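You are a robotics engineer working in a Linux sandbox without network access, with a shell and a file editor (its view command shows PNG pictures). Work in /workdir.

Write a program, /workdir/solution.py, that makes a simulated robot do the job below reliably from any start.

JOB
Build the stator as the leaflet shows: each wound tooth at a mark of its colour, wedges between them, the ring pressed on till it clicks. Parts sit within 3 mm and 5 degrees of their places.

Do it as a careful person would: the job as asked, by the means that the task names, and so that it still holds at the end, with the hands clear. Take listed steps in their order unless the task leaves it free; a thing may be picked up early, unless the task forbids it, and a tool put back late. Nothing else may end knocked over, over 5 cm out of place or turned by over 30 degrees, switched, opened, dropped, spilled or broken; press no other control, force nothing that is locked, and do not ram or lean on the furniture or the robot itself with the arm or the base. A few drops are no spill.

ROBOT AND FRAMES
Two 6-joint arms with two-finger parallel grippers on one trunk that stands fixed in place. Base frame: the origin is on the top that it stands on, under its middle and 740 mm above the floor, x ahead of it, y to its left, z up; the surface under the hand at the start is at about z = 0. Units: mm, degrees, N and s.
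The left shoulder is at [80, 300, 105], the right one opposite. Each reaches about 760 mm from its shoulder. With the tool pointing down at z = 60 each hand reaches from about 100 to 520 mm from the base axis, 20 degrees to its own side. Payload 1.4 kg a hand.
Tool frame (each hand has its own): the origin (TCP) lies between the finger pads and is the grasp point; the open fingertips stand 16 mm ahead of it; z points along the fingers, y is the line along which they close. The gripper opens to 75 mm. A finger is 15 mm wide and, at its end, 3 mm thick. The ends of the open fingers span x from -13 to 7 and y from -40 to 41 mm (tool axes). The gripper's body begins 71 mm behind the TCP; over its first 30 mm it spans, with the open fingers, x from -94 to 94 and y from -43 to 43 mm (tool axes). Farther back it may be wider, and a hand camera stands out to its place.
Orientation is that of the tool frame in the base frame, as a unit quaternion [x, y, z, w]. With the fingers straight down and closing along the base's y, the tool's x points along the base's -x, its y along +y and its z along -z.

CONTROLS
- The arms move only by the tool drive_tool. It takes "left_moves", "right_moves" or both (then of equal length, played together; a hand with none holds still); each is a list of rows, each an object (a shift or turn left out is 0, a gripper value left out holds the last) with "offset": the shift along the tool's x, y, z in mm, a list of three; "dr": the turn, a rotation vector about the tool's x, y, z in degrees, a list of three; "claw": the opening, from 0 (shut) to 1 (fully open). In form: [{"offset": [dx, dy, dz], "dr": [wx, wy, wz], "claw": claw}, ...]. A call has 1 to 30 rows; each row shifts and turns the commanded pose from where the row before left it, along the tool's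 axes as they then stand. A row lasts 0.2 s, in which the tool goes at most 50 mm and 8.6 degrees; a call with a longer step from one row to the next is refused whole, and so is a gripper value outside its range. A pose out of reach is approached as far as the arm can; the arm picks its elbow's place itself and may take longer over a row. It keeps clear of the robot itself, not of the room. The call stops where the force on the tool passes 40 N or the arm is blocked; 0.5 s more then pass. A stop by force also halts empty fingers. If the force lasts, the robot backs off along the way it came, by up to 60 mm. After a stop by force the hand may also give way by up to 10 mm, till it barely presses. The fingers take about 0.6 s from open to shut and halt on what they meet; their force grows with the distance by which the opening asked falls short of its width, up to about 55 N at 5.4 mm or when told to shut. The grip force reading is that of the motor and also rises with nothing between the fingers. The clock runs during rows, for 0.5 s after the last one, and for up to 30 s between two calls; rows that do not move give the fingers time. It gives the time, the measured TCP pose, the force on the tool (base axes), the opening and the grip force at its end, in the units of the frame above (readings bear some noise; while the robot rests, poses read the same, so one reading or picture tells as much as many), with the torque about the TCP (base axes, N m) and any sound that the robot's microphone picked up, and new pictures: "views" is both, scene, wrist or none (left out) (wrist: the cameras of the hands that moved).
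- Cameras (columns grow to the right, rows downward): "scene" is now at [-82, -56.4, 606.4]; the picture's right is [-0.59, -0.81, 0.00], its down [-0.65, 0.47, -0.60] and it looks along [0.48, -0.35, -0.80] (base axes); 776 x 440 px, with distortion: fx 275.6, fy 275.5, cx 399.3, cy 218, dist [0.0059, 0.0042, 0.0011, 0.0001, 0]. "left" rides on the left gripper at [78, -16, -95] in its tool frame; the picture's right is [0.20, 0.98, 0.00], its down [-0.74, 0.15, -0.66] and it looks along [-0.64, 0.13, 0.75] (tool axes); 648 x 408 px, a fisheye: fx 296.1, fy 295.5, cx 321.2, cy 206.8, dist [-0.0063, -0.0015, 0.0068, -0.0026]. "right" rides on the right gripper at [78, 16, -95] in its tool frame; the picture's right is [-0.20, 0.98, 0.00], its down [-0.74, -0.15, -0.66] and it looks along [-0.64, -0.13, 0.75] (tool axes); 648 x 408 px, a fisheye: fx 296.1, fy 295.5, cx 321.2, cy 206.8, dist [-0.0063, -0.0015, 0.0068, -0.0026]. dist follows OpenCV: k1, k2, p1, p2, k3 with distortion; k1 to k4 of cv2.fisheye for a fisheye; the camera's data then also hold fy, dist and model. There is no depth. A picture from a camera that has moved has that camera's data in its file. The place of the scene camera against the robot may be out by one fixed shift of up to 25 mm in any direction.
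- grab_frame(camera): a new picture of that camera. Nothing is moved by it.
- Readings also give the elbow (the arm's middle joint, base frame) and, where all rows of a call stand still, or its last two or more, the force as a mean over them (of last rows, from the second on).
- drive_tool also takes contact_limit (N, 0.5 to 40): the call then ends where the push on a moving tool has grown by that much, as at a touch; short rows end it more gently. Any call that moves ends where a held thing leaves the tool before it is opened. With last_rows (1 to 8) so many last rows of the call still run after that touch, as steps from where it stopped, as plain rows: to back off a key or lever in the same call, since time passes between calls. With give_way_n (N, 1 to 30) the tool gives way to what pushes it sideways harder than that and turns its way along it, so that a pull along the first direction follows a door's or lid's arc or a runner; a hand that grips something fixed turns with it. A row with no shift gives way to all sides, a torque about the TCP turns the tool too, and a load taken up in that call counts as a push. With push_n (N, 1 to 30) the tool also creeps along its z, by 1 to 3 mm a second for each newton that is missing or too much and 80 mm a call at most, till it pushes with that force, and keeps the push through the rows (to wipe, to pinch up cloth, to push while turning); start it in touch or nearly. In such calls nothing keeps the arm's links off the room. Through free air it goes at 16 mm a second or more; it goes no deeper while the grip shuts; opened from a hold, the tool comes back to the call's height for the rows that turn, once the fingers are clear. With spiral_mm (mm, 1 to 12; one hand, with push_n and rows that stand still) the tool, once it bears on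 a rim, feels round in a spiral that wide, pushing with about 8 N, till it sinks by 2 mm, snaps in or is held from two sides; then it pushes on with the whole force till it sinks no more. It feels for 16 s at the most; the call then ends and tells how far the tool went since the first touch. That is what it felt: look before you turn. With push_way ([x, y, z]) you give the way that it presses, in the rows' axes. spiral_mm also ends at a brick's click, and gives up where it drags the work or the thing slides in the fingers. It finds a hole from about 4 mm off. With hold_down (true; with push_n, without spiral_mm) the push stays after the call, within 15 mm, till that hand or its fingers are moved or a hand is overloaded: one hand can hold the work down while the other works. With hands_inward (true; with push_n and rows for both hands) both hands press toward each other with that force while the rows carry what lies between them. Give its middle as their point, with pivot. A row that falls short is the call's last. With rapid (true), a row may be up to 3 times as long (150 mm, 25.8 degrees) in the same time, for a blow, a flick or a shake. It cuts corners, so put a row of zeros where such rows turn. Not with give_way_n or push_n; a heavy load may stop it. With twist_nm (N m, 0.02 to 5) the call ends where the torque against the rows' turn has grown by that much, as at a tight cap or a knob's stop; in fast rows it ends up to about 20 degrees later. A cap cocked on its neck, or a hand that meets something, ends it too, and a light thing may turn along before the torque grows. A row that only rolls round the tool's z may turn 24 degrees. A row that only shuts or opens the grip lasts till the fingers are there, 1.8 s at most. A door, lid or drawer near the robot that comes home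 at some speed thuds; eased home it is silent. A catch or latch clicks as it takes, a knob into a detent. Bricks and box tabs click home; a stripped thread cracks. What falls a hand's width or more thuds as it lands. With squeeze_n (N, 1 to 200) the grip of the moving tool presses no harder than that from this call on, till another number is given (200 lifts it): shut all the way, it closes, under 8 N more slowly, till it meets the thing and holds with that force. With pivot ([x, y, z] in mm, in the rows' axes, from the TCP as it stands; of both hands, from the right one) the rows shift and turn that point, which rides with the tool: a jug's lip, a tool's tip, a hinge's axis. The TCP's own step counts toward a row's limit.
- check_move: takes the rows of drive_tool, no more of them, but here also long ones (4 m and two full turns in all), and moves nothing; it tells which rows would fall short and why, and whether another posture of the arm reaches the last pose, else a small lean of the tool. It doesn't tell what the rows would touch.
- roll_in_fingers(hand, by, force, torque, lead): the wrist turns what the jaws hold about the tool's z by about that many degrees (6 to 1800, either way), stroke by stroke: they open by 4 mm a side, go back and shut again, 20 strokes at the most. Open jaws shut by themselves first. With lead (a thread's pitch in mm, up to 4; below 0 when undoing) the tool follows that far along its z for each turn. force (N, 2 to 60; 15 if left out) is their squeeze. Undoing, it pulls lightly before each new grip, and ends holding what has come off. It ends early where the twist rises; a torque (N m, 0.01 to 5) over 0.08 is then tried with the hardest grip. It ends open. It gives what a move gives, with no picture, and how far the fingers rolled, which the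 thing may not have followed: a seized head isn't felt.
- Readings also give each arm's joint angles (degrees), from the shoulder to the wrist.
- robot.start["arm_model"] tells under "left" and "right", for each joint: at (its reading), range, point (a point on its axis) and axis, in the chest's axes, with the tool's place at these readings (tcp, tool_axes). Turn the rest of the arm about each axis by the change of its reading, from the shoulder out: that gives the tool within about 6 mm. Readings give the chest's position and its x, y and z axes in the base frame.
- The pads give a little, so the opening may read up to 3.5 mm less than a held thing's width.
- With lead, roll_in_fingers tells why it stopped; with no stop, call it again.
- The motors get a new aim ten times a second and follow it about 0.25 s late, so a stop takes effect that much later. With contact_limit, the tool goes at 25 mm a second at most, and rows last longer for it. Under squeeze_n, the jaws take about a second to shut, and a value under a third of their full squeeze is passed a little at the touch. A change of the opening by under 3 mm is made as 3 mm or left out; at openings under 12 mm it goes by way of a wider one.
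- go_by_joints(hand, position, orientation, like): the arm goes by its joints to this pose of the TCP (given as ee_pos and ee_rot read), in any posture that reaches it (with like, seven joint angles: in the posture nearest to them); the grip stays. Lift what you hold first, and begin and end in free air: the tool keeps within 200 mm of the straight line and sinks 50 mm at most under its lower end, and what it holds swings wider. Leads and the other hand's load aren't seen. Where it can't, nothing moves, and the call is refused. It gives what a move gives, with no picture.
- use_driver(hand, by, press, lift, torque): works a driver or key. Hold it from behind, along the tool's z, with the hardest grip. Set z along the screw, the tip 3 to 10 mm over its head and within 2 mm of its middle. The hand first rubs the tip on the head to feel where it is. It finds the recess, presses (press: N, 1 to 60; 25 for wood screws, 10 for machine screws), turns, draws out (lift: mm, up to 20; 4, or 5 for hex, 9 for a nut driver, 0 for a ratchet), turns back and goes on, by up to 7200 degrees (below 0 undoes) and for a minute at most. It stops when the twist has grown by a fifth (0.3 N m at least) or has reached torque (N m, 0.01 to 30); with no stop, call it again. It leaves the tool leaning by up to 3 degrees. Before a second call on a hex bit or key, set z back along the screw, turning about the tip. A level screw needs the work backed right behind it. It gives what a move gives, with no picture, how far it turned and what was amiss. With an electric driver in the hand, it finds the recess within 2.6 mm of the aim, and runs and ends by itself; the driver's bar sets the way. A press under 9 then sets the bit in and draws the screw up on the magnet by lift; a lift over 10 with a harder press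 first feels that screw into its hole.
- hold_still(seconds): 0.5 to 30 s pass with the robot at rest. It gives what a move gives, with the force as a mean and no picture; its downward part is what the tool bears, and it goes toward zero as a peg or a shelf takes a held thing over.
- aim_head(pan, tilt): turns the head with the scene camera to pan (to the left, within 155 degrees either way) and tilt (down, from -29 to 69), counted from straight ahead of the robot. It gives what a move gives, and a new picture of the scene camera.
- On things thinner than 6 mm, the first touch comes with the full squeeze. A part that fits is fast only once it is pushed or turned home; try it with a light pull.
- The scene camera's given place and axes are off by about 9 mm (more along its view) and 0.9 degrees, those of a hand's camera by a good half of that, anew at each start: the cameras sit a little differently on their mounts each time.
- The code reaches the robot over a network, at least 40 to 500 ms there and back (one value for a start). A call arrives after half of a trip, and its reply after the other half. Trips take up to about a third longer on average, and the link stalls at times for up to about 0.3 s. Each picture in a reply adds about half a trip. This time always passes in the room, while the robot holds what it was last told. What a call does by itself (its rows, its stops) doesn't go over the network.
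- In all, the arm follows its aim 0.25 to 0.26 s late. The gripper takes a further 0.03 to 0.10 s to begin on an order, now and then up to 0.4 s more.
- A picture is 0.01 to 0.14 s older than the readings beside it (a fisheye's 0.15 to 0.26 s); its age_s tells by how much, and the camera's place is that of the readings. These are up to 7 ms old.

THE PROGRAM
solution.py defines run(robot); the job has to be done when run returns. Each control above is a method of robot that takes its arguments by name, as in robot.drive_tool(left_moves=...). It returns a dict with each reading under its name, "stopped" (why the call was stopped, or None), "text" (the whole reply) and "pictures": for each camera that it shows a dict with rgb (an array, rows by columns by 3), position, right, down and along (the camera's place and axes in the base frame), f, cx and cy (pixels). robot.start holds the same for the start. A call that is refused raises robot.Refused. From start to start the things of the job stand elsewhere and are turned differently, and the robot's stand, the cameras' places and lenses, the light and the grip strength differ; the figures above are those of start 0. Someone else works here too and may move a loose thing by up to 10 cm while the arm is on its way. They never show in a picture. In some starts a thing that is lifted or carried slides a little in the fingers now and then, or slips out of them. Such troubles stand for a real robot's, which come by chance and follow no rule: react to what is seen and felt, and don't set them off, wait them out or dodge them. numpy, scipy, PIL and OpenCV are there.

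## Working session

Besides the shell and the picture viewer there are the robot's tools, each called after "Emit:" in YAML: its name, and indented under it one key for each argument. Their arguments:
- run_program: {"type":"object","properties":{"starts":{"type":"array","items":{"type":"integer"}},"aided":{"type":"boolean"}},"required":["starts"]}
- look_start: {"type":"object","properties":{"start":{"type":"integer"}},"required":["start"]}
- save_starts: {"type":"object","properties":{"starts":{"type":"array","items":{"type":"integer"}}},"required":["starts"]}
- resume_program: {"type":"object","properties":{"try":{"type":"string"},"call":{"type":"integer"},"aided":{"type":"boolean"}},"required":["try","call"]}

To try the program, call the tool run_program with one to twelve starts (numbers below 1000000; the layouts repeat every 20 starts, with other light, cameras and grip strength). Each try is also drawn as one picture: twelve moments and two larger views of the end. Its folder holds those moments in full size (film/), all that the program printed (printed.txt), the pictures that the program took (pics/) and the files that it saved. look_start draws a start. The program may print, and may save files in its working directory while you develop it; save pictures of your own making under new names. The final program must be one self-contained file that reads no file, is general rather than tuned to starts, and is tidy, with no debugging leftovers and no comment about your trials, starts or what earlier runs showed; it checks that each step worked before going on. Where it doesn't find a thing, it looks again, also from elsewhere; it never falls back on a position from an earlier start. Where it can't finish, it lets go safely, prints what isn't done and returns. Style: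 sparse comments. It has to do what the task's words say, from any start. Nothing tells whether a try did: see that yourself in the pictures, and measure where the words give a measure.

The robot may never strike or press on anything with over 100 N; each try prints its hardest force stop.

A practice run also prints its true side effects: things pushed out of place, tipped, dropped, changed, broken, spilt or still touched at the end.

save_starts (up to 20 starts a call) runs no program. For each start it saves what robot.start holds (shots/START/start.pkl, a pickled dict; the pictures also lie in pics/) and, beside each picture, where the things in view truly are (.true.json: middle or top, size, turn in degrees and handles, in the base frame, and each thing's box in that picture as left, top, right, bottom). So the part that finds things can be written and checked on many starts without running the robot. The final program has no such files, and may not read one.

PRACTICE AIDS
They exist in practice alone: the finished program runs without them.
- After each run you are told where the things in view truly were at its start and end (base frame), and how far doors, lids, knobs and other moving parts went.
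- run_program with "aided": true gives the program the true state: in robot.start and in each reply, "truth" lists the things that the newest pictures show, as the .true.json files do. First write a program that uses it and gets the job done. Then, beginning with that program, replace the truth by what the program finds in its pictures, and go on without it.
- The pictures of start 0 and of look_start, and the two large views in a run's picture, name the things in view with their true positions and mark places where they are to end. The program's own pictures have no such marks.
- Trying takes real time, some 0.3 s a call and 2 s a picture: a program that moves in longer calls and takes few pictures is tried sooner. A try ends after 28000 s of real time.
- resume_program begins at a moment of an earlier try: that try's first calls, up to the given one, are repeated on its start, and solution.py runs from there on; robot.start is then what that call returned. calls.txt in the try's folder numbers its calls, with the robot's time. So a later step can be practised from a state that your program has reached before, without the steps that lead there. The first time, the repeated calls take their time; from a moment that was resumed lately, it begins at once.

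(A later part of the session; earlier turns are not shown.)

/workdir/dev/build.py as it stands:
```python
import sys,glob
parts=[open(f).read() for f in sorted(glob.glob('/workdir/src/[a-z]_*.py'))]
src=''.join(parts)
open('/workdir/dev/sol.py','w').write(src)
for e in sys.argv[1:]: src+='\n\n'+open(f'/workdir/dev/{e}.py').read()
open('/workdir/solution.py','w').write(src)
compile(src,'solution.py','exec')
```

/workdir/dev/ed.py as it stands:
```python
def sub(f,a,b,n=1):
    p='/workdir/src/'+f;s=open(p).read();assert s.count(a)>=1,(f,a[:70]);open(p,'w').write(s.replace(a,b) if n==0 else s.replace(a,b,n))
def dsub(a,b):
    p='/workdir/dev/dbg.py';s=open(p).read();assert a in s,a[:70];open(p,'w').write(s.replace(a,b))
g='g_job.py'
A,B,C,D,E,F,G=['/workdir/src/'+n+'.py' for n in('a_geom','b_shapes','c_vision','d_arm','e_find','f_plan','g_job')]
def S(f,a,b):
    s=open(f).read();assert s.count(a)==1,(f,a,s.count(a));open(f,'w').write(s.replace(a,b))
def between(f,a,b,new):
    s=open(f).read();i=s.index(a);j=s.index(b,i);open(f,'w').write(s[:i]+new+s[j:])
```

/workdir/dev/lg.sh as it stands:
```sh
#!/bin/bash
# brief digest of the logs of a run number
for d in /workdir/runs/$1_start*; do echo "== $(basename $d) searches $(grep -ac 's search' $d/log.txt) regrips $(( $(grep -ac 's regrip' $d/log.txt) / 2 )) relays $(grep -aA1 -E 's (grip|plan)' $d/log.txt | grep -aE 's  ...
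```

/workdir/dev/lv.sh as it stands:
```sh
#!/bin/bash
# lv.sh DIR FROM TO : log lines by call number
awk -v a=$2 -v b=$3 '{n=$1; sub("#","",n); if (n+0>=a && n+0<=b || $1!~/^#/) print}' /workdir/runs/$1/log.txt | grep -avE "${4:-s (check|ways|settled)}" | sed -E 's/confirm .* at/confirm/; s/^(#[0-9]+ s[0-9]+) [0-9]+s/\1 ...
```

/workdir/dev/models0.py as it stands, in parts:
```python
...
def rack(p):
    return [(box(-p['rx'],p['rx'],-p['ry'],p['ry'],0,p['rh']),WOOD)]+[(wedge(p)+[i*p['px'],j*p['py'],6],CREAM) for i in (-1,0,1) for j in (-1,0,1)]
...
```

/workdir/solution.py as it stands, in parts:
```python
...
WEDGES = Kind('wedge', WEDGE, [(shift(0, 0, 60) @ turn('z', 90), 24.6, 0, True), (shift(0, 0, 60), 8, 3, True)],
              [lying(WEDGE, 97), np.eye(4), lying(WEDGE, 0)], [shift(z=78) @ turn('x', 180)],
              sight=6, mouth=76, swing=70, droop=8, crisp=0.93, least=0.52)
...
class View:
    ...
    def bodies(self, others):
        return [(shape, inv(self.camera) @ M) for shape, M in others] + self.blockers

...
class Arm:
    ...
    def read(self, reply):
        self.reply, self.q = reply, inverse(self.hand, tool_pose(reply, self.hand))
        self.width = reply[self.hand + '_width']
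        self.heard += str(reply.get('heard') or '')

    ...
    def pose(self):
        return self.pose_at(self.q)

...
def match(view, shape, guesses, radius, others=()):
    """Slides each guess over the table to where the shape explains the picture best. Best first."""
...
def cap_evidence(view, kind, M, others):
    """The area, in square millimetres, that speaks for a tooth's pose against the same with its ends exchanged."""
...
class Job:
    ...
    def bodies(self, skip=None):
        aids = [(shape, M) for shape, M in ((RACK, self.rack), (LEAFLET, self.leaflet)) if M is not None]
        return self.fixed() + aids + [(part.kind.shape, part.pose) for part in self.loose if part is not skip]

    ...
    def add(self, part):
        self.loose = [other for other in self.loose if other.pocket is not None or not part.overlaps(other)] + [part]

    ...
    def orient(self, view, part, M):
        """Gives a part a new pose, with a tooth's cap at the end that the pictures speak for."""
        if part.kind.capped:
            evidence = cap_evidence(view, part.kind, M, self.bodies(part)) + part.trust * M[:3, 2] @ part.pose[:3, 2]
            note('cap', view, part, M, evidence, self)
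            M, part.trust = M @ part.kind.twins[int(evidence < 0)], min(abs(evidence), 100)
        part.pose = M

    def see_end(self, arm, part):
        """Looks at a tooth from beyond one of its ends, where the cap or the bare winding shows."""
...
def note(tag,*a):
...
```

```bash
cd /workdir/dev; cat > p2.py <<'E'
from ed import *
between(G,"        self.orient(view, part, M)\n        self.add(part)\n","    def see_end(",'''        self.update(view, part, M)

    def update(self, view, part, M):
        """Gives a part a new pose, with a tooth's cap at the end that the pictures speak for."""
        agreement, part.pose = M[:3, 2] @ part.pose[:3, 2], M
        self.add(part)
        if part.kind.capped:
            evidence = cap_evidence(view, part.kind, M, self.bodies(part)) + part.trust * agreement
            note('cap', view, part, M, evidence, self)
            part.pose, part.trust = M @ part.kind.twins[int(evidence < 0)], min(abs(evidence), 100)

''')
S(G,"self.orient(view, part, match(","self.update(view, part, match(")
S(G,"        for roll, spot in itertools.product((-60, 60), self.mishaps[:-4:-1]):\n","        rack = [self.rack[:3, 3]] if kind is WEDGES and self.rack is not None else []\n        for roll, spot in itertools.product((-60, 60), rack + self.mishaps[:-4:-1]):\n")
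S(G,"        except Trouble as trouble:\n            note('trouble', trouble, self)\n            for spot","        except Trouble:\n            note('trouble', 'cannot put down', self)\n            for spot")
E
python p2.py; cat > final.py <<'E'
import glob,ast,re,builtins,sys
src=''.join(open(f).read() for f in sorted(glob.glob('/workdir/src/[a-z]_*.py')))
src=''.join(l for l in src.splitlines(True) if not l.lstrip().startswith('note('))
assert 'note(' not in src
tree=ast.parse(src)
loads={n.id for n in ast.walk(tree) if isinstance(n,ast.Name) and isinstance(n.ctx,ast.Load)}
attrs={n.attr for n in ast.walk(tree) if isinstance(n,ast.Attribute) and isinstance(n.ctx,ast.Load)}
stores={n.id for n in ast.walk(tree) if isinstance(n,ast.Name) and isinstance(n.ctx,ast.Store)}
defs={n.name for n in ast.walk(tree) if isinstance(n,(ast.FunctionDef,ast.ClassDef))}
args={n.arg for n in ast.walk(tree) if isinstance(n,ast.arg)}|{n.name for n in ast.walk(tree) if isinstance(n,ast.ExceptHandler)}
imps={(a.asname or a.name) for n in ast.walk(tree) if isinstance(n,(ast.Import,ast.ImportFrom)) for a in n.names}
print('undefined',loads-stores-defs-args-imps-set(dir(builtins)))
print('unused defs',defs-loads-attrs-{'run','__init__'},'imports',imps-loads,'names',stores-loads-{'_'})
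print('unused attrs',{n.attr for n in ast.walk(tree) if isinstance(n,ast.Attribute) and isinstance(n.ctx,ast.Store)}-attrs)
for f in ast.walk(tree):
    if isinstance(f,ast.FunctionDef):
        L={n.id for n in ast.walk(f) if isinstance(n,ast.Name) and isinstance(n.ctx,ast.Load)}
        St={n.id for n in ast.walk(f) if isinstance(n,ast.Name) and isinstance(n.ctx,ast.Store)}|{a.arg for a in f.args.args}|{n.name for n in ast.walk(f) if isinstance(n,ast.ExceptHandler) and n.name}
        if St-L-{'_','self'}: print('unused in',f.name,St-L-{'_','self'})
print('long',[(k+1,len(l)) for k,l in enumerate(src.splitlines()) if len(l)>int(sys.argv[1] if len(sys.argv)>1 else 130)],'lines',src.count('\n'))
open('/workdir/solution.py','w').write(src)
E
python final.py; python build.py dbg
```

```text
undefined set()
unused defs set() imports set() names set()
unused attrs set()
long [(1385, 132)] lines 2009
```

Emit:
run_program:
  starts: [300,301,302,303,304,305,309,310,314,316,317,318]
  aided: true

```text
start 300: the program ran to its end; ended at 932 s after 582 calls; force stops 0; side effects: none; picture: runs/058_start300/film.png
truly, at the start (base frame, mm): red wound tooth middle [407.0, -120.0, 34.0], turned 8.0 degrees; yellow wound tooth middle [345.0, 137.0, 34.0], turned 0.0 degrees; blue wound tooth middle [396.0, -17.0, 34.0], turned 3.0 degrees; red wound tooth middle [147.0, -78.0, 34.0], turned -19.0 degrees; yellow wound tooth middle [262.0, 113.0, 34.0], turned 30.0 degrees; blue wound tooth middle [353.0, 74.0, 34.0], turned 29.0 degrees; red wound tooth middle [174.0, -144.0, 34.0], turned -12.0 degrees; yellow wound tooth middle [217.0, 1.0, 34.0], turned 4.0 degrees; blue wound tooth middle [219.0, -54.0, 34.0], turned -2.0 degrees; cream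 spacer wedge middle [153.0, -437.0, 45.0], turned -123.0 degrees; cream spacer wedge middle [125.0, -481.0, 45.0], turned -123.0 degrees; cream spacer wedge middle [215.0, -415.0, 45.0], turned -123.0 degrees; cream spacer wedge middle [187.0, -458.0, 45.0], turned -123.0 degrees; cream spacer wedge middle [159.0, -502.0, 45.0], turned -123.0 degrees; cream spacer wedge middle [249.0, -436.0, 45.0], turned -123.0 degrees; cream spacer wedge middle [221.0, -480.0, 45.0], turned -123.0 degrees
truly, at the end (base frame, mm): red wound tooth middle [384.0, -209.0, 42.0], turned 59.0 degrees; yellow wound tooth middle [345.0, -202.0, 42.0], turned 100.0 degrees; blue wound tooth middle [410.0, -240.0, 42.0], turned 20.0 degrees; red wound tooth middle [296.0, -260.0, 42.0], turned 179.0 degrees; yellow wound tooth middle [310.0, -297.0, 42.0], turned -140.0 degrees; blue wound tooth middle [311.0, -222.0, 42.0], turned 142.0 degrees; red wound tooth middle [384.0, -311.0, 42.0], turned -60.0 degrees; yellow wound tooth middle [410.0, -280.0, 42.0], turned -20.0 degrees; blue wound tooth middle [344.0, -318.0, 42.0], turned -100.0 degrees; cream spacer wedge middle [365.0, -203.0, 47.0], turned 80.0 degrees; cream spacer wedge middle [327.0, -210.0, 47.0], turned 120.0 degrees; cream spacer wedge middle [413.0, -260.0, 47.0], turned 0.0 degrees; cream spacer wedge middle [326.0, -310.0, 47.0], turned -120.0 degrees; cream spacer wedge middle [364.0, -318.0, 47.0], turned -80.0 degrees; cream spacer wedge middle [398.0, -296.0, 47.0], turned -40.0 degrees; cream spacer wedge middle [301.0, -280.0, 47.0], turned -160.0 degrees

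start 301: the program ran to its end; ended at 1410 s after 1002 calls; force stops 0; side effects: none; picture: runs/058_start301/film.png
truly, at the start (base frame, mm): red wound tooth middle [414.0, 222.0, 34.0], turned 6.0 degrees; yellow wound tooth middle [170.0, 260.0, 34.0], turned -17.0 degrees; blue wound tooth middle [426.0, 302.0, 34.0], turned -77.0 degrees; red wound tooth middle [250.0, 330.0, 34.0], turned -7.0 degrees; yellow wound tooth middle [214.0, 399.0, 34.0], turned 91.0 degrees; blue wound tooth middle [304.0, 424.0, 34.0], turned 15.0 degrees; red wound tooth middle [225.0, 148.0, 34.0], turned -35.0 degrees; yellow wound tooth middle [331.0, 306.0, 34.0], turned 4.0 degrees; blue wound tooth middle [309.0, 246.0, 34.0], turned -16.0 degrees; cream spacer wedge middle [210.0, -119.0, 45.0], turned -84.0 degrees; cream spacer wedge middle [215.0, -171.0, 45.0], turned -84.0 degrees; cream spacer wedge middle [220.0, -223.0, 45.0], turned -84.0 degrees; cream spacer wedge middle [250.0, -115.0, 45.0], turned -84.0 degrees; cream spacer wedge middle [255.0, -167.0, 45.0], turned -84.0 degrees; cream spacer wedge middle [260.0, -219.0, 45.0], turned -84.0 degrees; cream spacer wedge middle [289.0, -111.0, 45.0], turned -84.0 degrees
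truly, at the end (base frame, mm): red wound tooth middle [384.0, -11.0, 42.0], turned -57.0 degrees; yellow wound tooth middle [411.0, 21.0, 42.0], turned -21.0 degrees; blue wound tooth middle [344.0, -18.0, 42.0], turned -98.0 degrees; red wound tooth middle [296.0, 41.0, 42.0], turned -176.0 degrees; yellow wound tooth middle [345.0, 98.0, 42.0], turned 100.0 degrees; blue wound tooth middle [310.0, 78.0, 42.0], turned 142.0 degrees; red wound tooth middle [384.0, 91.0, 42.0], turned 60.0 degrees; yellow wound tooth middle [310.0, 2.0, 42.0], turned -141.0 degrees; blue wound tooth middle [410.0, 61.0, 42.0], turned 18.0 degrees; cream spacer wedge middle [301.0, 61.0, 47.0], turned 162.0 degrees; cream spacer wedge middle [400.0, 78.0, 47.0], turned 38.0 degrees; cream spacer wedge middle [400.0, 3.0, 47.0], turned -38.0 degrees; cream spacer wedge middle [327.0, 90.0, 47.0], turned 121.0 degrees; cream spacer wedge middle [412.0, 41.0, 47.0], turned -1.0 degrees; cream spacer wedge middle [302.0, 20.0, 47.0], turned -162.0 degrees; cream spacer wedge middle [365.0, 97.0, 47.0], turned 80.0 degrees

start 302: the program ran to its end; ended at 803 s after 581 calls; force stops 0; side effects: none; picture: runs/058_start302/film.png
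truly, at the start (base frame, mm): red wound tooth middle [419.0, 370.0, 34.0], turned -128.0 degrees; yellow wound tooth middle [140.0, 524.0, 34.0], turned 11.0 degrees; blue wound tooth middle [458.0, 461.0, 34.0], turned 26.0 degrees; red wound tooth middle [122.0, 427.0, 34.0], turned -16.0 degrees; yellow wound tooth middle [267.0, 571.0, 34.0], turned 6.0 degrees; blue wound tooth middle [364.0, 638.0, 34.0], turned 7.0 degrees; red wound tooth middle [196.0, 341.0, 34.0], turned 36.0 degrees; yellow wound tooth middle [237.0, 428.0, 34.0], turned -11.0 degrees; blue wound tooth middle [290.0, 344.0, 34.0], turned -34.0 degrees; cream spacer wedge middle [142.0, 100.0, 45.0], turned -87.0 degrees; cream spacer wedge middle [144.0, 48.0, 45.0], turned -87.0 degrees; cream spacer wedge middle [147.0, -4.0, 45.0], turned -87.0 degrees; cream spacer wedge middle [182.0, 102.0, 45.0], turned -87.0 degrees; cream spacer wedge middle [184.0, 50.0, 45.0], turned -87.0 degrees; cream spacer wedge middle [187.0, -2.0, 45.0], turned -87.0 degrees; cream spacer wedge middle [222.0, 104.0, 45.0], turned -87.0 degrees
truly, at the end (base frame, mm): red wound tooth middle [296.0, 240.0, 42.0], turned -180.0 degrees; yellow wound tooth middle [345.0, 297.0, 42.0], turned 100.0 degrees; blue wound tooth middle [310.0, 278.0, 42.0], turned 140.0 degrees; red wound tooth middle [384.0, 189.0, 42.0], turned -60.0 degrees; yellow wound tooth middle [310.0, 203.0, 42.0], turned -140.0 degrees; blue wound tooth middle [410.0, 260.0, 42.0], turned 20.0 degrees; red wound tooth middle [384.0, 291.0, 42.0], turned 60.0 degrees; yellow wound tooth middle [410.0, 220.0, 42.0], turned -19.0 degrees; blue wound tooth middle [344.0, 182.0, 42.0], turned -100.0 degrees; cream spacer wedge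 middle [365.0, 297.0, 47.0], turned 80.0 degrees; cream spacer wedge middle [326.0, 290.0, 47.0], turned 120.0 degrees; cream spacer wedge middle [399.0, 203.0, 47.0], turned -40.0 degrees; cream spacer wedge middle [301.0, 260.0, 47.0], turned 161.0 degrees; cream spacer wedge middle [327.0, 191.0, 47.0], turned -120.0 degrees; cream spacer wedge middle [399.0, 277.0, 47.0], turned 40.0 degrees; cream spacer wedge middle [301.0, 221.0, 47.0], turned -160.0 degrees

start 303: the program ran to its end; ended at 1146 s after 893 calls; force stops 0; side effects: none; picture: runs/058_start303/film.png
truly, at the start (base frame, mm): red wound tooth middle [433.0, -125.0, 34.0], turned -168.0 degrees; yellow wound tooth middle [121.0, -13.0, 34.0], turned 17.0 degrees; blue wound tooth middle [416.0, 13.0, 34.0], turned -14.0 degrees; red wound tooth middle [240.0, 9.0, 34.0], turned -6.0 degrees; yellow wound tooth middle [353.0, 112.0, 34.0], turned -21.0 degrees; blue wound tooth middle [280.0, 125.0, 34.0], turned 18.0 degrees; red wound tooth middle [125.0, -195.0, 34.0], turned 156.0 degrees; yellow wound tooth middle [254.0, -91.0, 34.0], turned -97.0 degrees; blue wound tooth middle [240.0, -163.0, 34.0], turned 35.0 degrees; cream spacer wedge middle [133.0, -447.0, 45.0], turned -62.0 degrees; cream spacer wedge middle [158.0, -493.0, 45.0], turned -62.0 degrees; cream spacer wedge middle [182.0, -539.0, 45.0], turned -62.0 degrees; cream spacer wedge middle [169.0, -428.0, 45.0], turned -62.0 degrees; cream spacer wedge middle [193.0, -474.0, 45.0], turned -62.0 degrees; cream spacer wedge middle [218.0, -520.0, 45.0], turned -62.0 degrees; cream spacer wedge middle [204.0, -410.0, 45.0], turned -62.0 degrees
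truly, at the end (base frame, mm): red wound tooth middle [297.0, -260.0, 42.0], turned 180.0 degrees; yellow wound tooth middle [410.0, -281.0, 42.0], turned -19.0 degrees; blue wound tooth middle [345.0, -318.0, 42.0], turned -99.0 degrees; red wound tooth middle [384.0, -311.0, 42.0], turned -60.0 degrees; yellow wound tooth middle [345.0, -202.0, 42.0], turned 101.0 degrees; blue wound tooth middle [410.0, -240.0, 42.0], turned 22.0 degrees; red wound tooth middle [384.0, -209.0, 42.0], turned 60.0 degrees; yellow wound tooth middle [310.0, -297.0, 42.0], turned -140.0 degrees; blue wound tooth middle [311.0, -223.0, 42.0], turned 140.0 degrees; cream spacer wedge middle [365.0, -203.0, 47.0], turned 80.0 degrees; cream spacer wedge middle [301.0, -280.0, 47.0], turned -160.0 degrees; cream spacer wedge middle [400.0, -298.0, 47.0], turned -39.0 degrees; cream spacer wedge middle [327.0, -211.0, 47.0], turned 121.0 degrees; cream spacer wedge middle [326.0, -310.0, 47.0], turned -119.0 degrees; cream spacer wedge middle [412.0, -261.0, 47.0], turned 1.0 degrees; cream spacer wedge middle [302.0, -240.0, 47.0], turned 160.0 degrees

start 304: the program ran to its end; ended at 1174 s after 938 calls; force stops 0; side effects: none; picture: runs/058_start304/film.png
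truly, at the start (base frame, mm): red wound tooth middle [391.0, 170.0, 34.0], turned 7.0 degrees; yellow wound tooth middle [170.0, 321.0, 34.0], turned 15.0 degrees; blue wound tooth middle [395.0, 327.0, 34.0], turned -13.0 degrees; red wound tooth middle [272.0, 309.0, 34.0], turned -9.0 degrees; yellow wound tooth middle [272.0, 420.0, 34.0], turned -20.0 degrees; blue wound tooth middle [459.0, 367.0, 34.0], turned -114.0 degrees; red wound tooth middle [228.0, 215.0, 34.0], turned 174.0 degrees; yellow wound tooth middle [418.0, 231.0, 34.0], turned 9.0 degrees; blue wound tooth middle [317.0, 191.0, 34.0], turned -23.0 degrees; cream spacer wedge middle [185.0, -152.0, 45.0], turned -81.0 degrees; cream spacer wedge middle [193.0, -204.0, 45.0], turned -81.0 degrees; cream spacer wedge middle [201.0, -255.0, 45.0], turned -81.0 degrees; cream spacer wedge middle [224.0, -146.0, 45.0], turned -81.0 degrees; cream spacer wedge middle [232.0, -198.0, 45.0], turned -81.0 degrees; cream spacer wedge middle [240.0, -249.0, 45.0], turned -81.0 degrees; cream spacer wedge middle [264.0, -140.0, 45.0], turned -81.0 degrees
truly, at the end (base frame, mm): red wound tooth middle [384.0, -10.0, 42.0], turned -61.0 degrees; yellow wound tooth middle [310.0, 2.0, 42.0], turned -140.0 degrees; blue wound tooth middle [410.0, 61.0, 42.0], turned 20.0 degrees; red wound tooth middle [384.0, 91.0, 42.0], turned 60.0 degrees; yellow wound tooth middle [411.0, 20.0, 42.0], turned -20.0 degrees; blue wound tooth middle [345.0, -18.0, 42.0], turned -101.0 degrees; red wound tooth middle [296.0, 40.0, 42.0], turned -180.0 degrees; yellow wound tooth middle [345.0, 98.0, 42.0], turned 101.0 degrees; blue wound tooth middle [310.0, 77.0, 42.0], turned 139.0 degrees; cream spacer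 wedge middle [412.0, 40.0, 47.0], turned 0.0 degrees; cream spacer wedge middle [399.0, 3.0, 47.0], turned -40.0 degrees; cream spacer wedge middle [302.0, 59.0, 47.0], turned 160.0 degrees; cream spacer wedge middle [399.0, 77.0, 47.0], turned 40.0 degrees; cream spacer wedge middle [327.0, -10.0, 47.0], turned -121.0 degrees; cream spacer wedge middle [326.0, 88.0, 47.0], turned 119.0 degrees; cream spacer wedge middle [365.0, 98.0, 47.0], turned 81.0 degrees

start 305: the program ran to its end; ended at 2144 s after 1390 calls; force stops 0; side effects: none; picture: runs/058_start305/film.png
truly, at the start (base frame, mm): red wound tooth middle [410.0, -19.0, 34.0], turned 72.0 degrees; yellow wound tooth middle [91.0, 18.0, 34.0], turned 36.0 degrees; blue wound tooth middle [360.0, 28.0, 34.0], turned 14.0 degrees; red wound tooth middle [125.0, -112.0, 34.0], turned 68.0 degrees; yellow wound tooth middle [179.0, 55.0, 34.0], turned 34.0 degrees; blue wound tooth middle [177.0, 134.0, 34.0], turned 46.0 degrees; red wound tooth middle [231.0, -108.0, 34.0], turned 64.0 degrees; yellow wound tooth middle [250.0, 31.0, 34.0], turned -136.0 degrees; blue wound tooth middle [303.0, -177.0, 34.0], turned 56.0 degrees; cream spacer wedge middle [364.0, -463.0, 45.0], turned -11.0 degrees; cream spacer wedge middle [415.0, -473.0, 45.0], turned -11.0 degrees; cream spacer wedge middle [466.0, -483.0, 45.0], turned -11.0 degrees; cream spacer wedge middle [372.0, -424.0, 45.0], turned -11.0 degrees; cream spacer wedge middle [423.0, -434.0, 45.0], turned -11.0 degrees; cream spacer wedge middle [474.0, -444.0, 45.0], turned -11.0 degrees; cream spacer wedge middle [380.0, -384.0, 45.0], turned -11.0 degrees
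truly, at the end (base frame, mm): red wound tooth middle [481.0, -168.0, 42.0], turned 168.0 degrees; yellow wound tooth middle [488.0, -120.0, 42.0], turned 26.0 degrees; blue wound tooth middle [209.0, -14.0, 34.0], turned 1.0 degrees; red wound tooth middle [419.0, -89.0, 42.0], turned 104.0 degrees; yellow wound tooth middle [429.0, -203.0, 42.0], turned -93.0 degrees; blue wound tooth middle [377.0, -150.0, 42.0], turned -174.0 degrees; red wound tooth middle [393.0, -186.0, 42.0], turned -131.0 degrees; yellow wound tooth middle [387.0, -112.0, 42.0], turned 145.0 degrees; blue wound tooth middle [459.0, -91.0, 42.0], turned 62.0 degrees; cream spacer wedge middle [364.0, -463.0, 45.0], turned -11.0 degrees; cream spacer wedge middle [415.0, -473.0, 45.0], turned -11.0 degrees; cream spacer wedge middle [466.0, -483.0, 45.0], turned -11.0 degrees; cream spacer wedge middle [372.0, -424.0, 45.0], turned -11.0 degrees; cream spacer wedge middle [423.0, -434.0, 45.0], turned -11.0 degrees; cream spacer wedge middle [474.0, -444.0, 45.0], turned -11.0 degrees; cream spacer wedge middle [380.0, -384.0, 45.0], turned -11.0 degrees
Not done: 1 x blue tooth to set, 9 x wedge to set, 1 x ring to set, the ring to press home; the blue tooth does not go in.

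start 309: the program ran to its end; ended at 1024 s after 1135 calls; force stops 0; side effects: none; picture: runs/058_start309/film.png
truly, at the start (base frame, mm): red wound tooth middle [464.0, 248.0, 34.0], turned -18.0 degrees; yellow wound tooth middle [166.0, 438.0, 34.0], turned 47.0 degrees; blue wound tooth middle [410.0, 405.0, 34.0], turned 13.0 degrees; red wound tooth middle [150.0, 331.0, 34.0], turned 15.0 degrees; yellow wound tooth middle [329.0, 519.0, 34.0], turned 8.0 degrees; blue wound tooth middle [450.0, 487.0, 34.0], turned -9.0 degrees; red wound tooth middle [261.0, 314.0, 34.0], turned -23.0 degrees; yellow wound tooth middle [293.0, 417.0, 34.0], turned -68.0 degrees; blue wound tooth middle [447.0, 345.0, 34.0], turned 12.0 degrees; cream spacer wedge middle [189.0, -37.0, 45.0], turned -116.0 degrees; cream spacer wedge middle [167.0, -84.0, 45.0], turned -116.0 degrees; cream spacer wedge middle [144.0, -131.0, 45.0], turned -116.0 degrees; cream spacer wedge middle [225.0, -54.0, 45.0], turned -116.0 degrees; cream spacer wedge middle [203.0, -101.0, 45.0], turned -116.0 degrees; cream spacer wedge middle [181.0, -148.0, 45.0], turned -116.0 degrees; cream spacer wedge middle [261.0, -72.0, 45.0], turned -116.0 degrees
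truly, at the end (base frame, mm): red wound tooth middle [296.0, 140.0, 42.0], turned -180.0 degrees; yellow wound tooth middle [345.0, 198.0, 42.0], turned 100.0 degrees; blue wound tooth middle [310.0, 177.0, 42.0], turned 140.0 degrees; red wound tooth middle [384.0, 191.0, 42.0], turned 61.0 degrees; yellow wound tooth middle [310.0, 102.0, 42.0], turned -140.0 degrees; blue wound tooth middle [345.0, 82.0, 42.0], turned -99.0 degrees; red wound tooth middle [384.0, 89.0, 42.0], turned -59.0 degrees; yellow wound tooth middle [410.0, 119.0, 42.0], turned -18.0 degrees; blue wound tooth middle [410.0, 160.0, 42.0], turned 19.0 degrees; cream spacer wedge middle [302.0, 159.0, 47.0], turned 160.0 degrees; cream spacer wedge middle [364.0, 83.0, 47.0], turned -79.0 degrees; cream spacer wedge middle [398.0, 103.0, 47.0], turned -38.0 degrees; cream spacer wedge middle [301.0, 121.0, 47.0], turned -160.0 degrees; cream spacer wedge middle [400.0, 177.0, 47.0], turned 39.0 degrees; cream spacer wedge middle [413.0, 140.0, 47.0], turned 0.0 degrees; cream spacer wedge middle [327.0, 91.0, 47.0], turned -120.0 degrees

start 310: the program ran to its end; ended at 888 s after 589 calls; force stops 0; side effects: none; picture: runs/058_start310/film.png
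truly, at the start (base frame, mm): red wound tooth middle [436.0, 280.0, 34.0], turned -4.0 degrees; yellow wound tooth middle [153.0, 446.0, 34.0], turned 22.0 degrees; blue wound tooth middle [462.0, 358.0, 34.0], turned 35.0 degrees; red wound tooth middle [161.0, 310.0, 34.0], turned -105.0 degrees; yellow wound tooth middle [320.0, 512.0, 34.0], turned -49.0 degrees; blue wound tooth middle [464.0, 510.0, 34.0], turned -13.0 degrees; red wound tooth middle [293.0, 254.0, 34.0], turned -4.0 degrees; yellow wound tooth middle [277.0, 436.0, 34.0], turned -29.0 degrees; blue wound tooth middle [378.0, 379.0, 34.0], turned 115.0 degrees; cream spacer wedge middle [104.0, 14.0, 45.0], turned -86.0 degrees; cream spacer wedge middle [107.0, -38.0, 45.0], turned -86.0 degrees; cream spacer wedge middle [111.0, -90.0, 45.0], turned -86.0 degrees; cream spacer wedge middle [144.0, 17.0, 45.0], turned -86.0 degrees; cream spacer wedge middle [147.0, -35.0, 45.0], turned -86.0 degrees; cream spacer wedge middle [151.0, -87.0, 45.0], turned -86.0 degrees; cream spacer wedge middle [183.0, 20.0, 45.0], turned -86.0 degrees
truly, at the end (base frame, mm): red wound tooth middle [385.0, 89.0, 42.0], turned -60.0 degrees; yellow wound tooth middle [345.0, 198.0, 42.0], turned 100.0 degrees; blue wound tooth middle [410.0, 161.0, 42.0], turned 20.0 degrees; red wound tooth middle [384.0, 191.0, 42.0], turned 60.0 degrees; yellow wound tooth middle [311.0, 103.0, 42.0], turned -141.0 degrees; blue wound tooth middle [345.0, 82.0, 42.0], turned -100.0 degrees; red wound tooth middle [297.0, 140.0, 42.0], turned 180.0 degrees; yellow wound tooth middle [410.0, 120.0, 42.0], turned -21.0 degrees; blue wound tooth middle [310.0, 178.0, 42.0], turned 140.0 degrees; cream spacer wedge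 middle [365.0, 197.0, 47.0], turned 81.0 degrees; cream spacer wedge middle [301.0, 159.0, 47.0], turned 160.0 degrees; cream spacer wedge middle [365.0, 83.0, 47.0], turned -80.0 degrees; cream spacer wedge middle [326.0, 191.0, 47.0], turned 120.0 degrees; cream spacer wedge middle [326.0, 89.0, 47.0], turned -120.0 degrees; cream spacer wedge middle [412.0, 141.0, 47.0], turned 0.0 degrees; cream spacer wedge middle [301.0, 120.0, 47.0], turned -161.0 degrees

start 314: the program ran to its end; ended at 1286 s after 728 calls; force stops 0; side effects: none; picture: runs/058_start314/film.png
truly, at the start (base frame, mm): red wound tooth middle [397.0, 10.0, 34.0], turned 67.0 degrees; yellow wound tooth middle [53.0, -94.0, 34.0], turned 49.0 degrees; blue wound tooth middle [297.0, 82.0, 34.0], turned 38.0 degrees; red wound tooth middle [222.0, -188.0, 34.0], turned 93.0 degrees; yellow wound tooth middle [186.0, -30.0, 34.0], turned 26.0 degrees; blue wound tooth middle [192.0, 95.0, 34.0], turned 69.0 degrees; red wound tooth middle [312.0, -116.0, 34.0], turned -169.0 degrees; yellow wound tooth middle [243.0, 37.0, 34.0], turned 1.0 degrees; blue wound tooth middle [259.0, -57.0, 34.0], turned 64.0 degrees; cream spacer wedge middle [354.0, -360.0, 45.0], turned -18.0 degrees; cream spacer wedge middle [404.0, -375.0, 45.0], turned -18.0 degrees; cream spacer wedge middle [453.0, -391.0, 45.0], turned -18.0 degrees; cream spacer wedge middle [366.0, -322.0, 45.0], turned -18.0 degrees; cream spacer wedge middle [416.0, -337.0, 45.0], turned -18.0 degrees; cream spacer wedge middle [465.0, -353.0, 45.0], turned -18.0 degrees; cream spacer wedge middle [378.0, -284.0, 45.0], turned -18.0 degrees
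truly, at the end (base frame, mm): red wound tooth middle [492.0, -160.0, 42.0], turned -15.0 degrees; yellow wound tooth middle [387.0, -112.0, 42.0], turned 145.0 degrees; blue wound tooth middle [376.0, -150.0, 42.0], turned -175.0 degrees; red wound tooth middle [419.0, -88.0, 42.0], turned 104.0 degrees; yellow wound tooth middle [489.0, -120.0, 42.0], turned 25.0 degrees; blue wound tooth middle [468.0, -193.0, 42.0], turned -52.0 degrees; red wound tooth middle [394.0, -186.0, 42.0], turned -134.0 degrees; yellow wound tooth middle [430.0, -204.0, 42.0], turned -95.0 degrees; blue wound tooth middle [460.0, -92.0, 42.0], turned 66.0 degrees; cream spacer wedge middle [410.0, -197.0, 47.0], turned -114.0 degrees; cream spacer wedge middle [476.0, -105.0, 47.0], turned 45.0 degrees; cream spacer wedge middle [382.0, -169.0, 47.0], turned -154.0 degrees; cream spacer wedge middle [378.0, -130.0, 47.0], turned 165.0 degrees; cream spacer wedge middle [439.0, -89.0, 47.0], turned 84.0 degrees; cream spacer wedge middle [483.0, -179.0, 47.0], turned -37.0 degrees; cream spacer wedge middle [493.0, -140.0, 47.0], turned 5.0 degrees

start 316: the program ran to its end; ended at 961 s after 740 calls; force stops 0; side effects: none; picture: runs/058_start316/film.png
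truly, at the start (base frame, mm): red wound tooth middle [284.0, 59.0, 34.0], turned 25.0 degrees; yellow wound tooth middle [160.0, 271.0, 34.0], turned -31.0 degrees; blue wound tooth middle [494.0, 158.0, 34.0], turned 5.0 degrees; red wound tooth middle [155.0, 114.0, 34.0], turned 37.0 degrees; yellow wound tooth middle [294.0, 274.0, 34.0], turned -7.0 degrees; blue wound tooth middle [476.0, 298.0, 34.0], turned -14.0 degrees; red wound tooth middle [265.0, 177.0, 34.0], turned -175.0 degrees; yellow wound tooth middle [462.0, 225.0, 34.0], turned -15.0 degrees; blue wound tooth middle [385.0, 138.0, 34.0], turned 12.0 degrees; cream spacer wedge middle [160.0, -189.0, 45.0], turned -61.0 degrees; cream spacer wedge middle [186.0, -234.0, 45.0], turned -61.0 degrees; cream spacer wedge middle [211.0, -280.0, 45.0], turned -61.0 degrees; cream spacer wedge middle [195.0, -169.0, 45.0], turned -61.0 degrees; cream spacer wedge middle [221.0, -215.0, 45.0], turned -61.0 degrees; cream spacer wedge middle [246.0, -260.0, 45.0], turned -61.0 degrees; cream spacer wedge middle [230.0, -150.0, 45.0], turned -61.0 degrees
truly, at the end (base frame, mm): red wound tooth middle [384.0, -111.0, 42.0], turned -60.0 degrees; yellow wound tooth middle [310.0, -97.0, 42.0], turned -140.0 degrees; blue wound tooth middle [410.0, -40.0, 42.0], turned 21.0 degrees; red wound tooth middle [384.0, -9.0, 42.0], turned 59.0 degrees; yellow wound tooth middle [344.0, -2.0, 42.0], turned 100.0 degrees; blue wound tooth middle [345.0, -118.0, 42.0], turned -100.0 degrees; red wound tooth middle [296.0, -60.0, 42.0], turned 179.0 degrees; yellow wound tooth middle [410.0, -81.0, 42.0], turned -19.0 degrees; blue wound tooth middle [310.0, -22.0, 42.0], turned 140.0 degrees; cream spacer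 wedge middle [400.0, -98.0, 47.0], turned -39.0 degrees; cream spacer wedge middle [302.0, -40.0, 47.0], turned 160.0 degrees; cream spacer wedge middle [326.0, -11.0, 47.0], turned 120.0 degrees; cream spacer wedge middle [301.0, -80.0, 47.0], turned -160.0 degrees; cream spacer wedge middle [399.0, -22.0, 47.0], turned 39.0 degrees; cream spacer wedge middle [366.0, -118.0, 47.0], turned -80.0 degrees; cream spacer wedge middle [364.0, -4.0, 47.0], turned 80.0 degrees

start 317: the program ran to its end; ended at 1035 s after 738 calls; force stops 0; side effects: none; picture: runs/058_start317/film.png
truly, at the start (base frame, mm): red wound tooth middle [431.0, 224.0, 34.0], turned 3.0 degrees; blue wound tooth middle [431.0, 299.0, 34.0], turned 80.0 degrees; red wound tooth middle [193.0, 282.0, 34.0], turned -33.0 degrees; yellow wound tooth middle [260.0, 360.0, 34.0], turned -3.0 degrees; blue wound tooth middle [429.0, 408.0, 34.0], turned 7.0 degrees; red wound tooth middle [214.0, 152.0, 34.0], turned -75.0 degrees; yellow wound tooth middle [267.0, 285.0, 34.0], turned -24.0 degrees; blue wound tooth middle [342.0, 192.0, 34.0], turned -27.0 degrees; cream spacer wedge middle [94.0, -71.0, 45.0], turned -64.0 degrees; cream spacer wedge middle [117.0, -118.0, 45.0], turned -64.0 degrees; cream spacer wedge middle [140.0, -164.0, 45.0], turned -64.0 degrees; cream spacer wedge middle [129.0, -53.0, 45.0], turned -64.0 degrees; cream spacer wedge middle [153.0, -100.0, 45.0], turned -64.0 degrees; cream spacer wedge middle [176.0, -146.0, 45.0], turned -64.0 degrees; cream spacer wedge middle [165.0, -35.0, 45.0], turned -64.0 degrees; cream spacer wedge middle [188.0, -82.0, 45.0], turned -64.0 degrees
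truly, at the end (base frame, mm): red wound tooth middle [384.0, 91.0, 42.0], turned 60.0 degrees; yellow wound tooth middle [410.0, 19.0, 42.0], turned -19.0 degrees; blue wound tooth middle [410.0, 61.0, 42.0], turned 18.0 degrees; red wound tooth middle [385.0, -11.0, 42.0], turned -60.0 degrees; yellow wound tooth middle [311.0, 3.0, 42.0], turned -140.0 degrees; blue wound tooth middle [310.0, 78.0, 42.0], turned 141.0 degrees; red wound tooth middle [296.0, 41.0, 42.0], turned -177.0 degrees; yellow wound tooth middle [345.0, 98.0, 42.0], turned 100.0 degrees; blue wound tooth middle [345.0, -17.0, 42.0], turned -100.0 degrees; cream spacer wedge middle [327.0, 90.0, 47.0], turned 120.0 degrees; cream spacer wedge middle [327.0, -9.0, 47.0], turned -120.0 degrees; cream spacer wedge middle [365.0, -16.0, 47.0], turned -80.0 degrees; cream spacer wedge middle [301.0, 61.0, 47.0], turned 161.0 degrees; cream spacer wedge middle [412.0, 40.0, 47.0], turned 0.0 degrees; cream spacer wedge middle [399.0, 3.0, 47.0], turned -40.0 degrees; cream spacer wedge middle [301.0, 21.0, 47.0], turned -158.0 degrees

start 318: the program ran to its end; ended at 827 s after 623 calls; force stops 0; side effects: none; picture: runs/058_start318/film.png
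truly, at the start (base frame, mm): red wound tooth middle [391.0, 89.0, 34.0], turned 73.0 degrees; yellow wound tooth middle [126.0, -103.0, 34.0], turned 73.0 degrees; blue wound tooth middle [344.0, 11.0, 34.0], turned 33.0 degrees; red wound tooth middle [162.0, -42.0, 34.0], turned 72.0 degrees; yellow wound tooth middle [130.0, 24.0, 34.0], turned 35.0 degrees; blue wound tooth middle [151.0, 105.0, 34.0], turned 141.0 degrees; red wound tooth middle [235.0, -123.0, 34.0], turned 42.0 degrees; yellow wound tooth middle [209.0, 12.0, 34.0], turned 65.0 degrees; blue wound tooth middle [280.0, -16.0, 34.0], turned 49.0 degrees; cream spacer wedge middle [347.0, -355.0, 45.0], turned -73.0 degrees; cream spacer wedge middle [363.0, -404.0, 45.0], turned -73.0 degrees; cream spacer wedge middle [378.0, -454.0, 45.0], turned -73.0 degrees; cream spacer wedge middle [386.0, -343.0, 45.0], turned -73.0 degrees; cream spacer wedge middle [401.0, -392.0, 45.0], turned -73.0 degrees; cream spacer wedge middle [417.0, -442.0, 45.0], turned -73.0 degrees; cream spacer wedge middle [424.0, -331.0, 45.0], turned -73.0 degrees
truly, at the end (base frame, mm): red wound tooth middle [394.0, -186.0, 42.0], turned -135.0 degrees; yellow wound tooth middle [488.0, -120.0, 42.0], turned 25.0 degrees; blue wound tooth middle [460.0, -92.0, 42.0], turned 65.0 degrees; red wound tooth middle [420.0, -88.0, 42.0], turned 106.0 degrees; yellow wound tooth middle [430.0, -203.0, 42.0], turned -95.0 degrees; blue wound tooth middle [377.0, -150.0, 42.0], turned -175.0 degrees; red wound tooth middle [492.0, -161.0, 42.0], turned -15.0 degrees; yellow wound tooth middle [387.0, -111.0, 42.0], turned 148.0 degrees; blue wound tooth middle [468.0, -193.0, 42.0], turned -55.0 degrees; cream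 spacer wedge middle [383.0, -169.0, 47.0], turned -155.0 degrees; cream spacer wedge middle [411.0, -196.0, 47.0], turned -115.0 degrees; cream spacer wedge middle [492.0, -141.0, 47.0], turned 5.0 degrees; cream spacer wedge middle [449.0, -200.0, 47.0], turned -75.0 degrees; cream spacer wedge middle [440.0, -89.0, 47.0], turned 85.0 degrees; cream spacer wedge middle [402.0, -96.0, 47.0], turned 126.0 degrees; cream spacer wedge middle [381.0, -130.0, 47.0], turned 167.0 degrees
```

```bash
cd /workdir; bash dev/lg.sh 058 215 9
```

```text
== 058_start300 searches 0 regrips 3 relays 1 press 8
#582 s105 end filled [3, 3, 3, 9, 1] clicked True t 932  tooth min [-0.8 -0.5 0.0 -0.7 0.0] max [0.3 0.5 0.0 2.3 0.0] wedge min [-1.2 -0.9 0.0 0.3 0.0] max [1.4 0.7 0.0 0.3 0.0]
== 058_start301 searches 0 regrips 18 relays 0 press 8
   #27 right hand out of reach, approached as far as the arm can: row 4 (row 4: joint 4 at its end (1 is at the shoulder); short by 3.0 mm and 4.0 degrees)
   #41 stopped in row 5 (left hand): the held thing left the tool; the commanded pose is now the measured one
#42 s3 trouble the red tooth has slipped out @[250.7 324.6 123.6]
   #240 heard: thud | stopped in row 5 (left hand): the held thing left the tool; the commanded pose is now the measured one
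#241 s38 trouble the blue tooth has slipped out @[376.5 124.4 156.2]
   #528 right hand out of reach, approached as far as the arm can: row 1 (row 1: joint 4 at its end (1 is at the shoulder); short by 10.0 mm and 1.0 degrees)
   #550 right hand out of reach, approached as far as the arm can: row 2 (row 2: joint 4 at its end (1 is at the shoulder); short by 16.0 mm and 1.0 degrees)
   #744 right hand out of reach, approached as far as the arm can: row 1 (row 1: joint 4 at its end (1 is at the shoulder); short by 8.0 mm and 1.0 degrees)
   #794 right hand out of reach, approached as far as the arm can: row 1 (row 1: joint 4 at its end (1 is at the shoulder); short by 6.0 mm and 1.0 degrees)
== 058_start302 searches 1 regrips 3 relays 1 press 8
#581 s104 end filled [3, 3, 3, 9, 1] clicked True t 802  tooth min [-1.0 -0.4 0.0 0.2 0.0] max [0.2 0.4 0.0 1.2 0.0] wedge min [-1.1 -0.4 0.0 0.2 0.0] max [0.5 0.6 0.0 1.2 0.0]
== 058_start303 searches 0 regrips 3 relays 2 press 12
   #20 right hand out of reach, approached as far as the arm can: row 4 (row 4: joint 4 at its end (1 is at the shoulder); short by 3.0 mm and 4.0 degrees)
#893 s109 end filled [3, 3, 3, 9, 1] clicked True t 1146 teeth in 8
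== 058_start304 searches 0 regrips 9 relays 3 press 8
   #40 stopped in row 5 (left hand): the held thing left the tool; the commanded pose is now the measured one
#41 s3 trouble the red tooth has slipped out @[220.7 217.7 141.6]
   #405 stopped in row 5 (left hand): the held thing left the tool; the commanded pose is now the measured one
#406 s50 trouble the blue tooth has slipped out @[447.9 369.9 136.7]
   #773 stopped in row 1 (left hand): the held thing left the tool; the commanded pose is now the measured one
#938 s140 end filled [3, 3, 3, 9, 1] clicked True t 1174  tooth min [-0.9 -0.5 0.0 -1.3 0.0] max [0.7 0.5 0.0 0.7 0.0] wedge min [-1.4 -0.4 0.0 -1.3 0.0] max [1.3 0.9 0.0 0.7 0.0]
== 058_start305 searches 28 regrips 0 relays 4 
   #42 stopped in row 5 (right hand): the held thing left the tool; the commanded pose is now the measured one
#43 s4 trouble the red tooth has slipped out @[126.8 -109.1 145.7]
   #94 the right tool went since the first touch: [0.2, -0.8, 0.1]
   #180 stopped in row 5 (right hand): the held thing left the tool; the commanded pose is now the measured one
#181 s25 trouble the yellow tooth has slipped out @[191.5 -41.2 147.1]
#338 s53 trouble the blue tooth does not go in @[468.6 -206.8 127.5]
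#445 s70 trouble the blue tooth does not go in @[465.3 -209.1 124.8]
   #448 stopped in row 12 (right hand): the held thing left the tool; the commanded pose is now the measured one
#449 s71 trouble cannot put down @[202.5 -57.6 90.4]
== 058_start309 searches 0 regrips 5 relays 2 press 12
   #851 left hand out of reach, approached as far as the arm can: row 1 (row 1: joint 4 at its end (1 is at the shoulder); short by 14.0 mm and 2.0 degrees)
   #940 left hand out of reach, approached as far as the arm can: row 1 (row 1: joint 4 at its end (1 is at the shoulder); short by 7.0 mm and 3.0 degrees)
#1135 s114 end filled [3, 3, 3, 9, 1] clicked True t 1024  tooth min [-0.5 -0.7 0.0 -1.0 0.0] max [0.3 0.4 0.0 2.0 0.0] wedge min [-1.2 -0.9 0.0 -1.0 0.0] max [1.1 0.3 0.0 2.0 0.0]
== 058_start310 searches 0 regrips 4 relays 1 press 8
#589 s104 end filled [3, 3, 3, 9, 1] clicked True t 887  tooth min [-1.0 -0.5 0.0 -1.2 0.0] max [0.4 0.6 0.0 -0.2 0.0] wedge min [-0.6 -0.5 0.0 -1.2 0.0] max [1.6 0.7 0.0 0.8 0.0]
== 058_start314 searches 0 regrips 7 relays 0 press 8
   #52 the right tool went since the first touch: [-1.2, -0.7, -19.2] | stopped in row 3 (right hand): it sank and bears again, or is held from two sides; the commanded pose is now the measured one
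   #156 the right tool went since the first touch: [0.5, -0.6, -0.3]
   #597 stopped in row 3 (right hand): the held thing left the tool; the commanded pose is now the measured one
   #622 stopped in row 1 (right hand): the held thing left the tool; the commanded pose is now the measured one
#728 s112 end filled [3, 3, 3, 9, 1] clicked True t 1285  tooth min [-0.8 -0.6 0.0 -1.1 0.0] max [0.7 0.6 0.0 2.9 0.0] wedge min [-1.3 -0.8 0.0 -2.1 0.0] max [1.5 0.8 0.0 0.9 0.0]
== 058_start316 searches 0 regrips 7 relays 1 press 8
   #548 right hand out of reach, approached as far as the arm can: row 1 (row 1: joint 4 at its end (1 is at the shoulder); short by 0.0 mm and 4.0 degrees)
   #549 right hand out of reach, approached as far as the arm can: row 1 (row 1: joint 4 at its end (1 is at the shoulder); short by 18.0 mm and 0.0 degrees)
#740 s112 end filled [3, 3, 3, 9, 1] clicked True t 961  tooth min [-0.7 -0.8 0.0 -0.9 0.0] max [0.3 0.6 0.0 1.1 0.0] wedge min [-1.0 -0.7 0.0 -0.9 0.0] max [1.7 1.1 0.0 1.1 0.0]
== 058_start317 searches 0 regrips 11 relays 0 press 8
   #139 the left tool went since the first touch: [0.1, -0.2, -0.1]
   #202 the left tool went since the first touch: [0.6, 0.1, 0.0]
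#738 s118 end filled [3, 3, 3, 9, 1] clicked True t 1034  tooth min [-1.0 -1.2 0.0 -2.0 0.0] max [0.6 0.7 0.0 3.0 0.0] wedge min [-0.6 -0.9 0.0 0.0 0.0] max [0.5 0.4 0.0 2.0 0.0]
== 058_start318 searches 0 regrips 4 relays 0 press 12
#623 s106 end filled [3, 3, 3, 9, 1] clicked True t 826  tooth min [-0.7 -0.6 0.0 0.2 0.0] max [0.3 0.4 0.0 3.2 0.0] wedge min [-1.3 -0.9 0.0 0.2 0.0] max [1.6 0.2 0.0 2.2 0.0]
```

```bash
cd /workdir; bash dev/lv.sh 058_start305 20 135 "s (check|ways|settled)" 170 | head -70
```

```text
#30 s1 survey yel[251.0 17.4] red[233.2 -120.0] red[411.1 -32.1] red[126.8 -123.9] yel[92.6 4.4] yel[179.7 41.7] blu[304.1 -188.4] rin[727.0 -274.9] blu[177.9 119.3] rack
#31 s1 plan red tooth [126.8 -123.9] right w38 cost 0.0 roll 73 tilt 0 -> seat 120
#33 s2 inspect 0.57 [122.7 -104.8 35.6] yaw 66 tilt 0 up [0.0 0.0] moved 20
#33 s2 cap 306 trust 0 facing 0.87 tilt 0 -> 0 TRUE 0
#34 s2 plan red tooth [122.7 -104.8] right w38 cost 0.0 roll 75 tilt 0 -> seat 120
#36 s3 inspect 0.55 [122.2 -106.4 35.4] yaw 67 tilt 1 up [0.0 0.0] moved 2
#36 s3 cap 434 trust 100 facing 0.90 tilt 1 -> 1 TRUE 0
#37 s3 plan red tooth [122.2 -106.4] right w38 cost 0.0 roll 75 tilt 1 -> seat 120
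#41 s3 grip w 38.2 off [-1.1 1.4 2.2]
   #42 stopped in row 5 (right hand): the held thing left the tool; the commanded pose is now the measured one
#43 s4 trouble the red tooth has slipped out @[126.8 -109.1 145.7]
#45 s5 survey yel[251.4 17.2] red[233.3 -120.1] red[411.1 -32.3] red[127.2 -122.7] yel[180.1 41.4] yel[93.2 4.1] blu[304.5 -188.4] rin[727.0 -274.8] blu[178.3 118.9] rack
#45 s5 plan red tooth [233.3 -120.1] right w38 cost 0.0 roll 98 tilt 0 -> seat 120
#47 s6 inspect 0.54 [230.3 -109.1 34.7] yaw 63 tilt 1 up [-0.0 -0.0] moved 11
#47 s6 cap 307 trust 0 facing 0.86 tilt 1 -> 1 TRUE 0
#47 s6 plan red tooth [230.3 -109.1] right w38 cost 0.0 roll 97 tilt 1 -> seat 120
#51 s6 grip w 38.4 off [0.4 0.9 2.8]
#54 s7 sight 0.83 dhold [1.5 1.4 1.8 0.9 -1.5 -0.1] H 0.97 dH [-3.1 4.1 -1.6]
#60 s8 sight 0.83 dhold [0.1 0.1 0.2 0.1 -0.1 0.0] H 0.97 dH [-0.8 3.5 -1.2]
#62 s8 down depth 12.9 of 16.9 nose [-0.1 0.5] rot [0.2 0.2 0.1] F [0.9 -0.5 -1.0]
#65 s9 confirm [0.1 -0.2 -1.5 0.1 0.2 3.6] TRUE r nan z 42.0 dyaw 6 tilt 0
#65 s9 plan red tooth [411.1 -32.3] right w38 cost 2.3 roll -49 tilt 10 -> seat 0
#67 s10 inspect 0.54 [420.1 -39.1 31.7] yaw -111 tilt 2 up [-0.0 0.0] moved 11
#67 s10 cap 257 trust 0 facing 0.82 tilt 2 -> 2 TRUE 0
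#67 s10 plan red tooth [420.1 -39.1] right w38 cost 21.0 roll -56 tilt 13 -> seat -120
#76 s10 grip w 38.1 off [-3.4 0.1 -2.1]
#80 s11 held 0.37 dhold [1.0 -15.1 -8.1 -21.9 7.2 0.4]
#80 s12 sight 0.37 dhold [1.0 -15.1 -8.1 -21.9 7.2 0.4] H 0.94 dH [-0.6 -1.5 0.0]
#86 s13 held 0.53 dhold [4.5 14.9 9.5 20.0 -7.1 2.8]
#86 s14 sight 0.53 dhold [4.5 14.9 9.5 20.0 -7.1 2.8] H 0.91 dH [-0.4 -1.4 0.4]
#93 s14 down depth 8.1 of 23.4 nose [0.5 0.6] rot [1.0 -1.2 -0.1] F [3.3 2.1 3.0]
   #94 the right tool went since the first touch: [0.2, -0.8, 0.1]
#94 s14 down depth 8.7 of 23.4 nose [1.5 0.7] rot [2.2 -2.1 0.8] F [-0.8 1.2 7.9]
#96 s15 sight 0.64 dhold [2.1 2.9 -1.1 1.0 -1.0 -1.8] H 0.93 dH [1.5 -0.2 -0.2]
#105 s16 sight 0.67 dhold [-0.3 -0.2 0.0 -0.2 -0.0 1.1] H 0.96 dH [1.7 -0.6 0.9]
#106 s16 down depth 26.2 of 24.9 nose [0.3 -1.1] rot [-0.0 -0.2 -0.3] F [3.7 1.1 -0.5]
#109 s17 confirm [-1.0 4.6 -12.3 1.7 -4.2 2.0] TRUE r nan z 42.0 dyaw -165 tilt 0
#111 s18 confirm [-2.8 1.9 -0.4 -0.6 -0.2 -2.3] TRUE r nan z 42.0 dyaw -165 tilt 0
#112 s18 plan red tooth [127.2 -122.7] right w38 cost 0.0 roll -82 tilt 0 -> seat 0
#114 s19 inspect 0.56 [126.5 -108.7 36.1] yaw 66 tilt 1 up [0.0 0.0] moved 14
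#114 s19 cap 327 trust 0 facing 0.91 tilt 1 -> 1 TRUE 0
#115 s19 plan red tooth [126.5 -108.7] right w38 cost 0.0 roll -80 tilt 1 -> seat 0
#119 s19 grip w 38.2 off [1.6 0.2 1.2]
#122 s20 sight 0.86 dhold [0.1 -1.3 1.1 -0.3 0.0 -0.9] H 0.96 dH [0.1 -2.1 0.5]
#128 s21 sight 0.81 dhold [0.1 0.1 0.1 -0.0 0.1 0.4] H 0.95 dH [-0.3 1.1 -0.4]
#133 s21 down depth 19.2 of 18.2 nose [-0.6 -1.8] rot [-0.3 -0.3 -0.4] F [2.8 2.6 -0.7]
```

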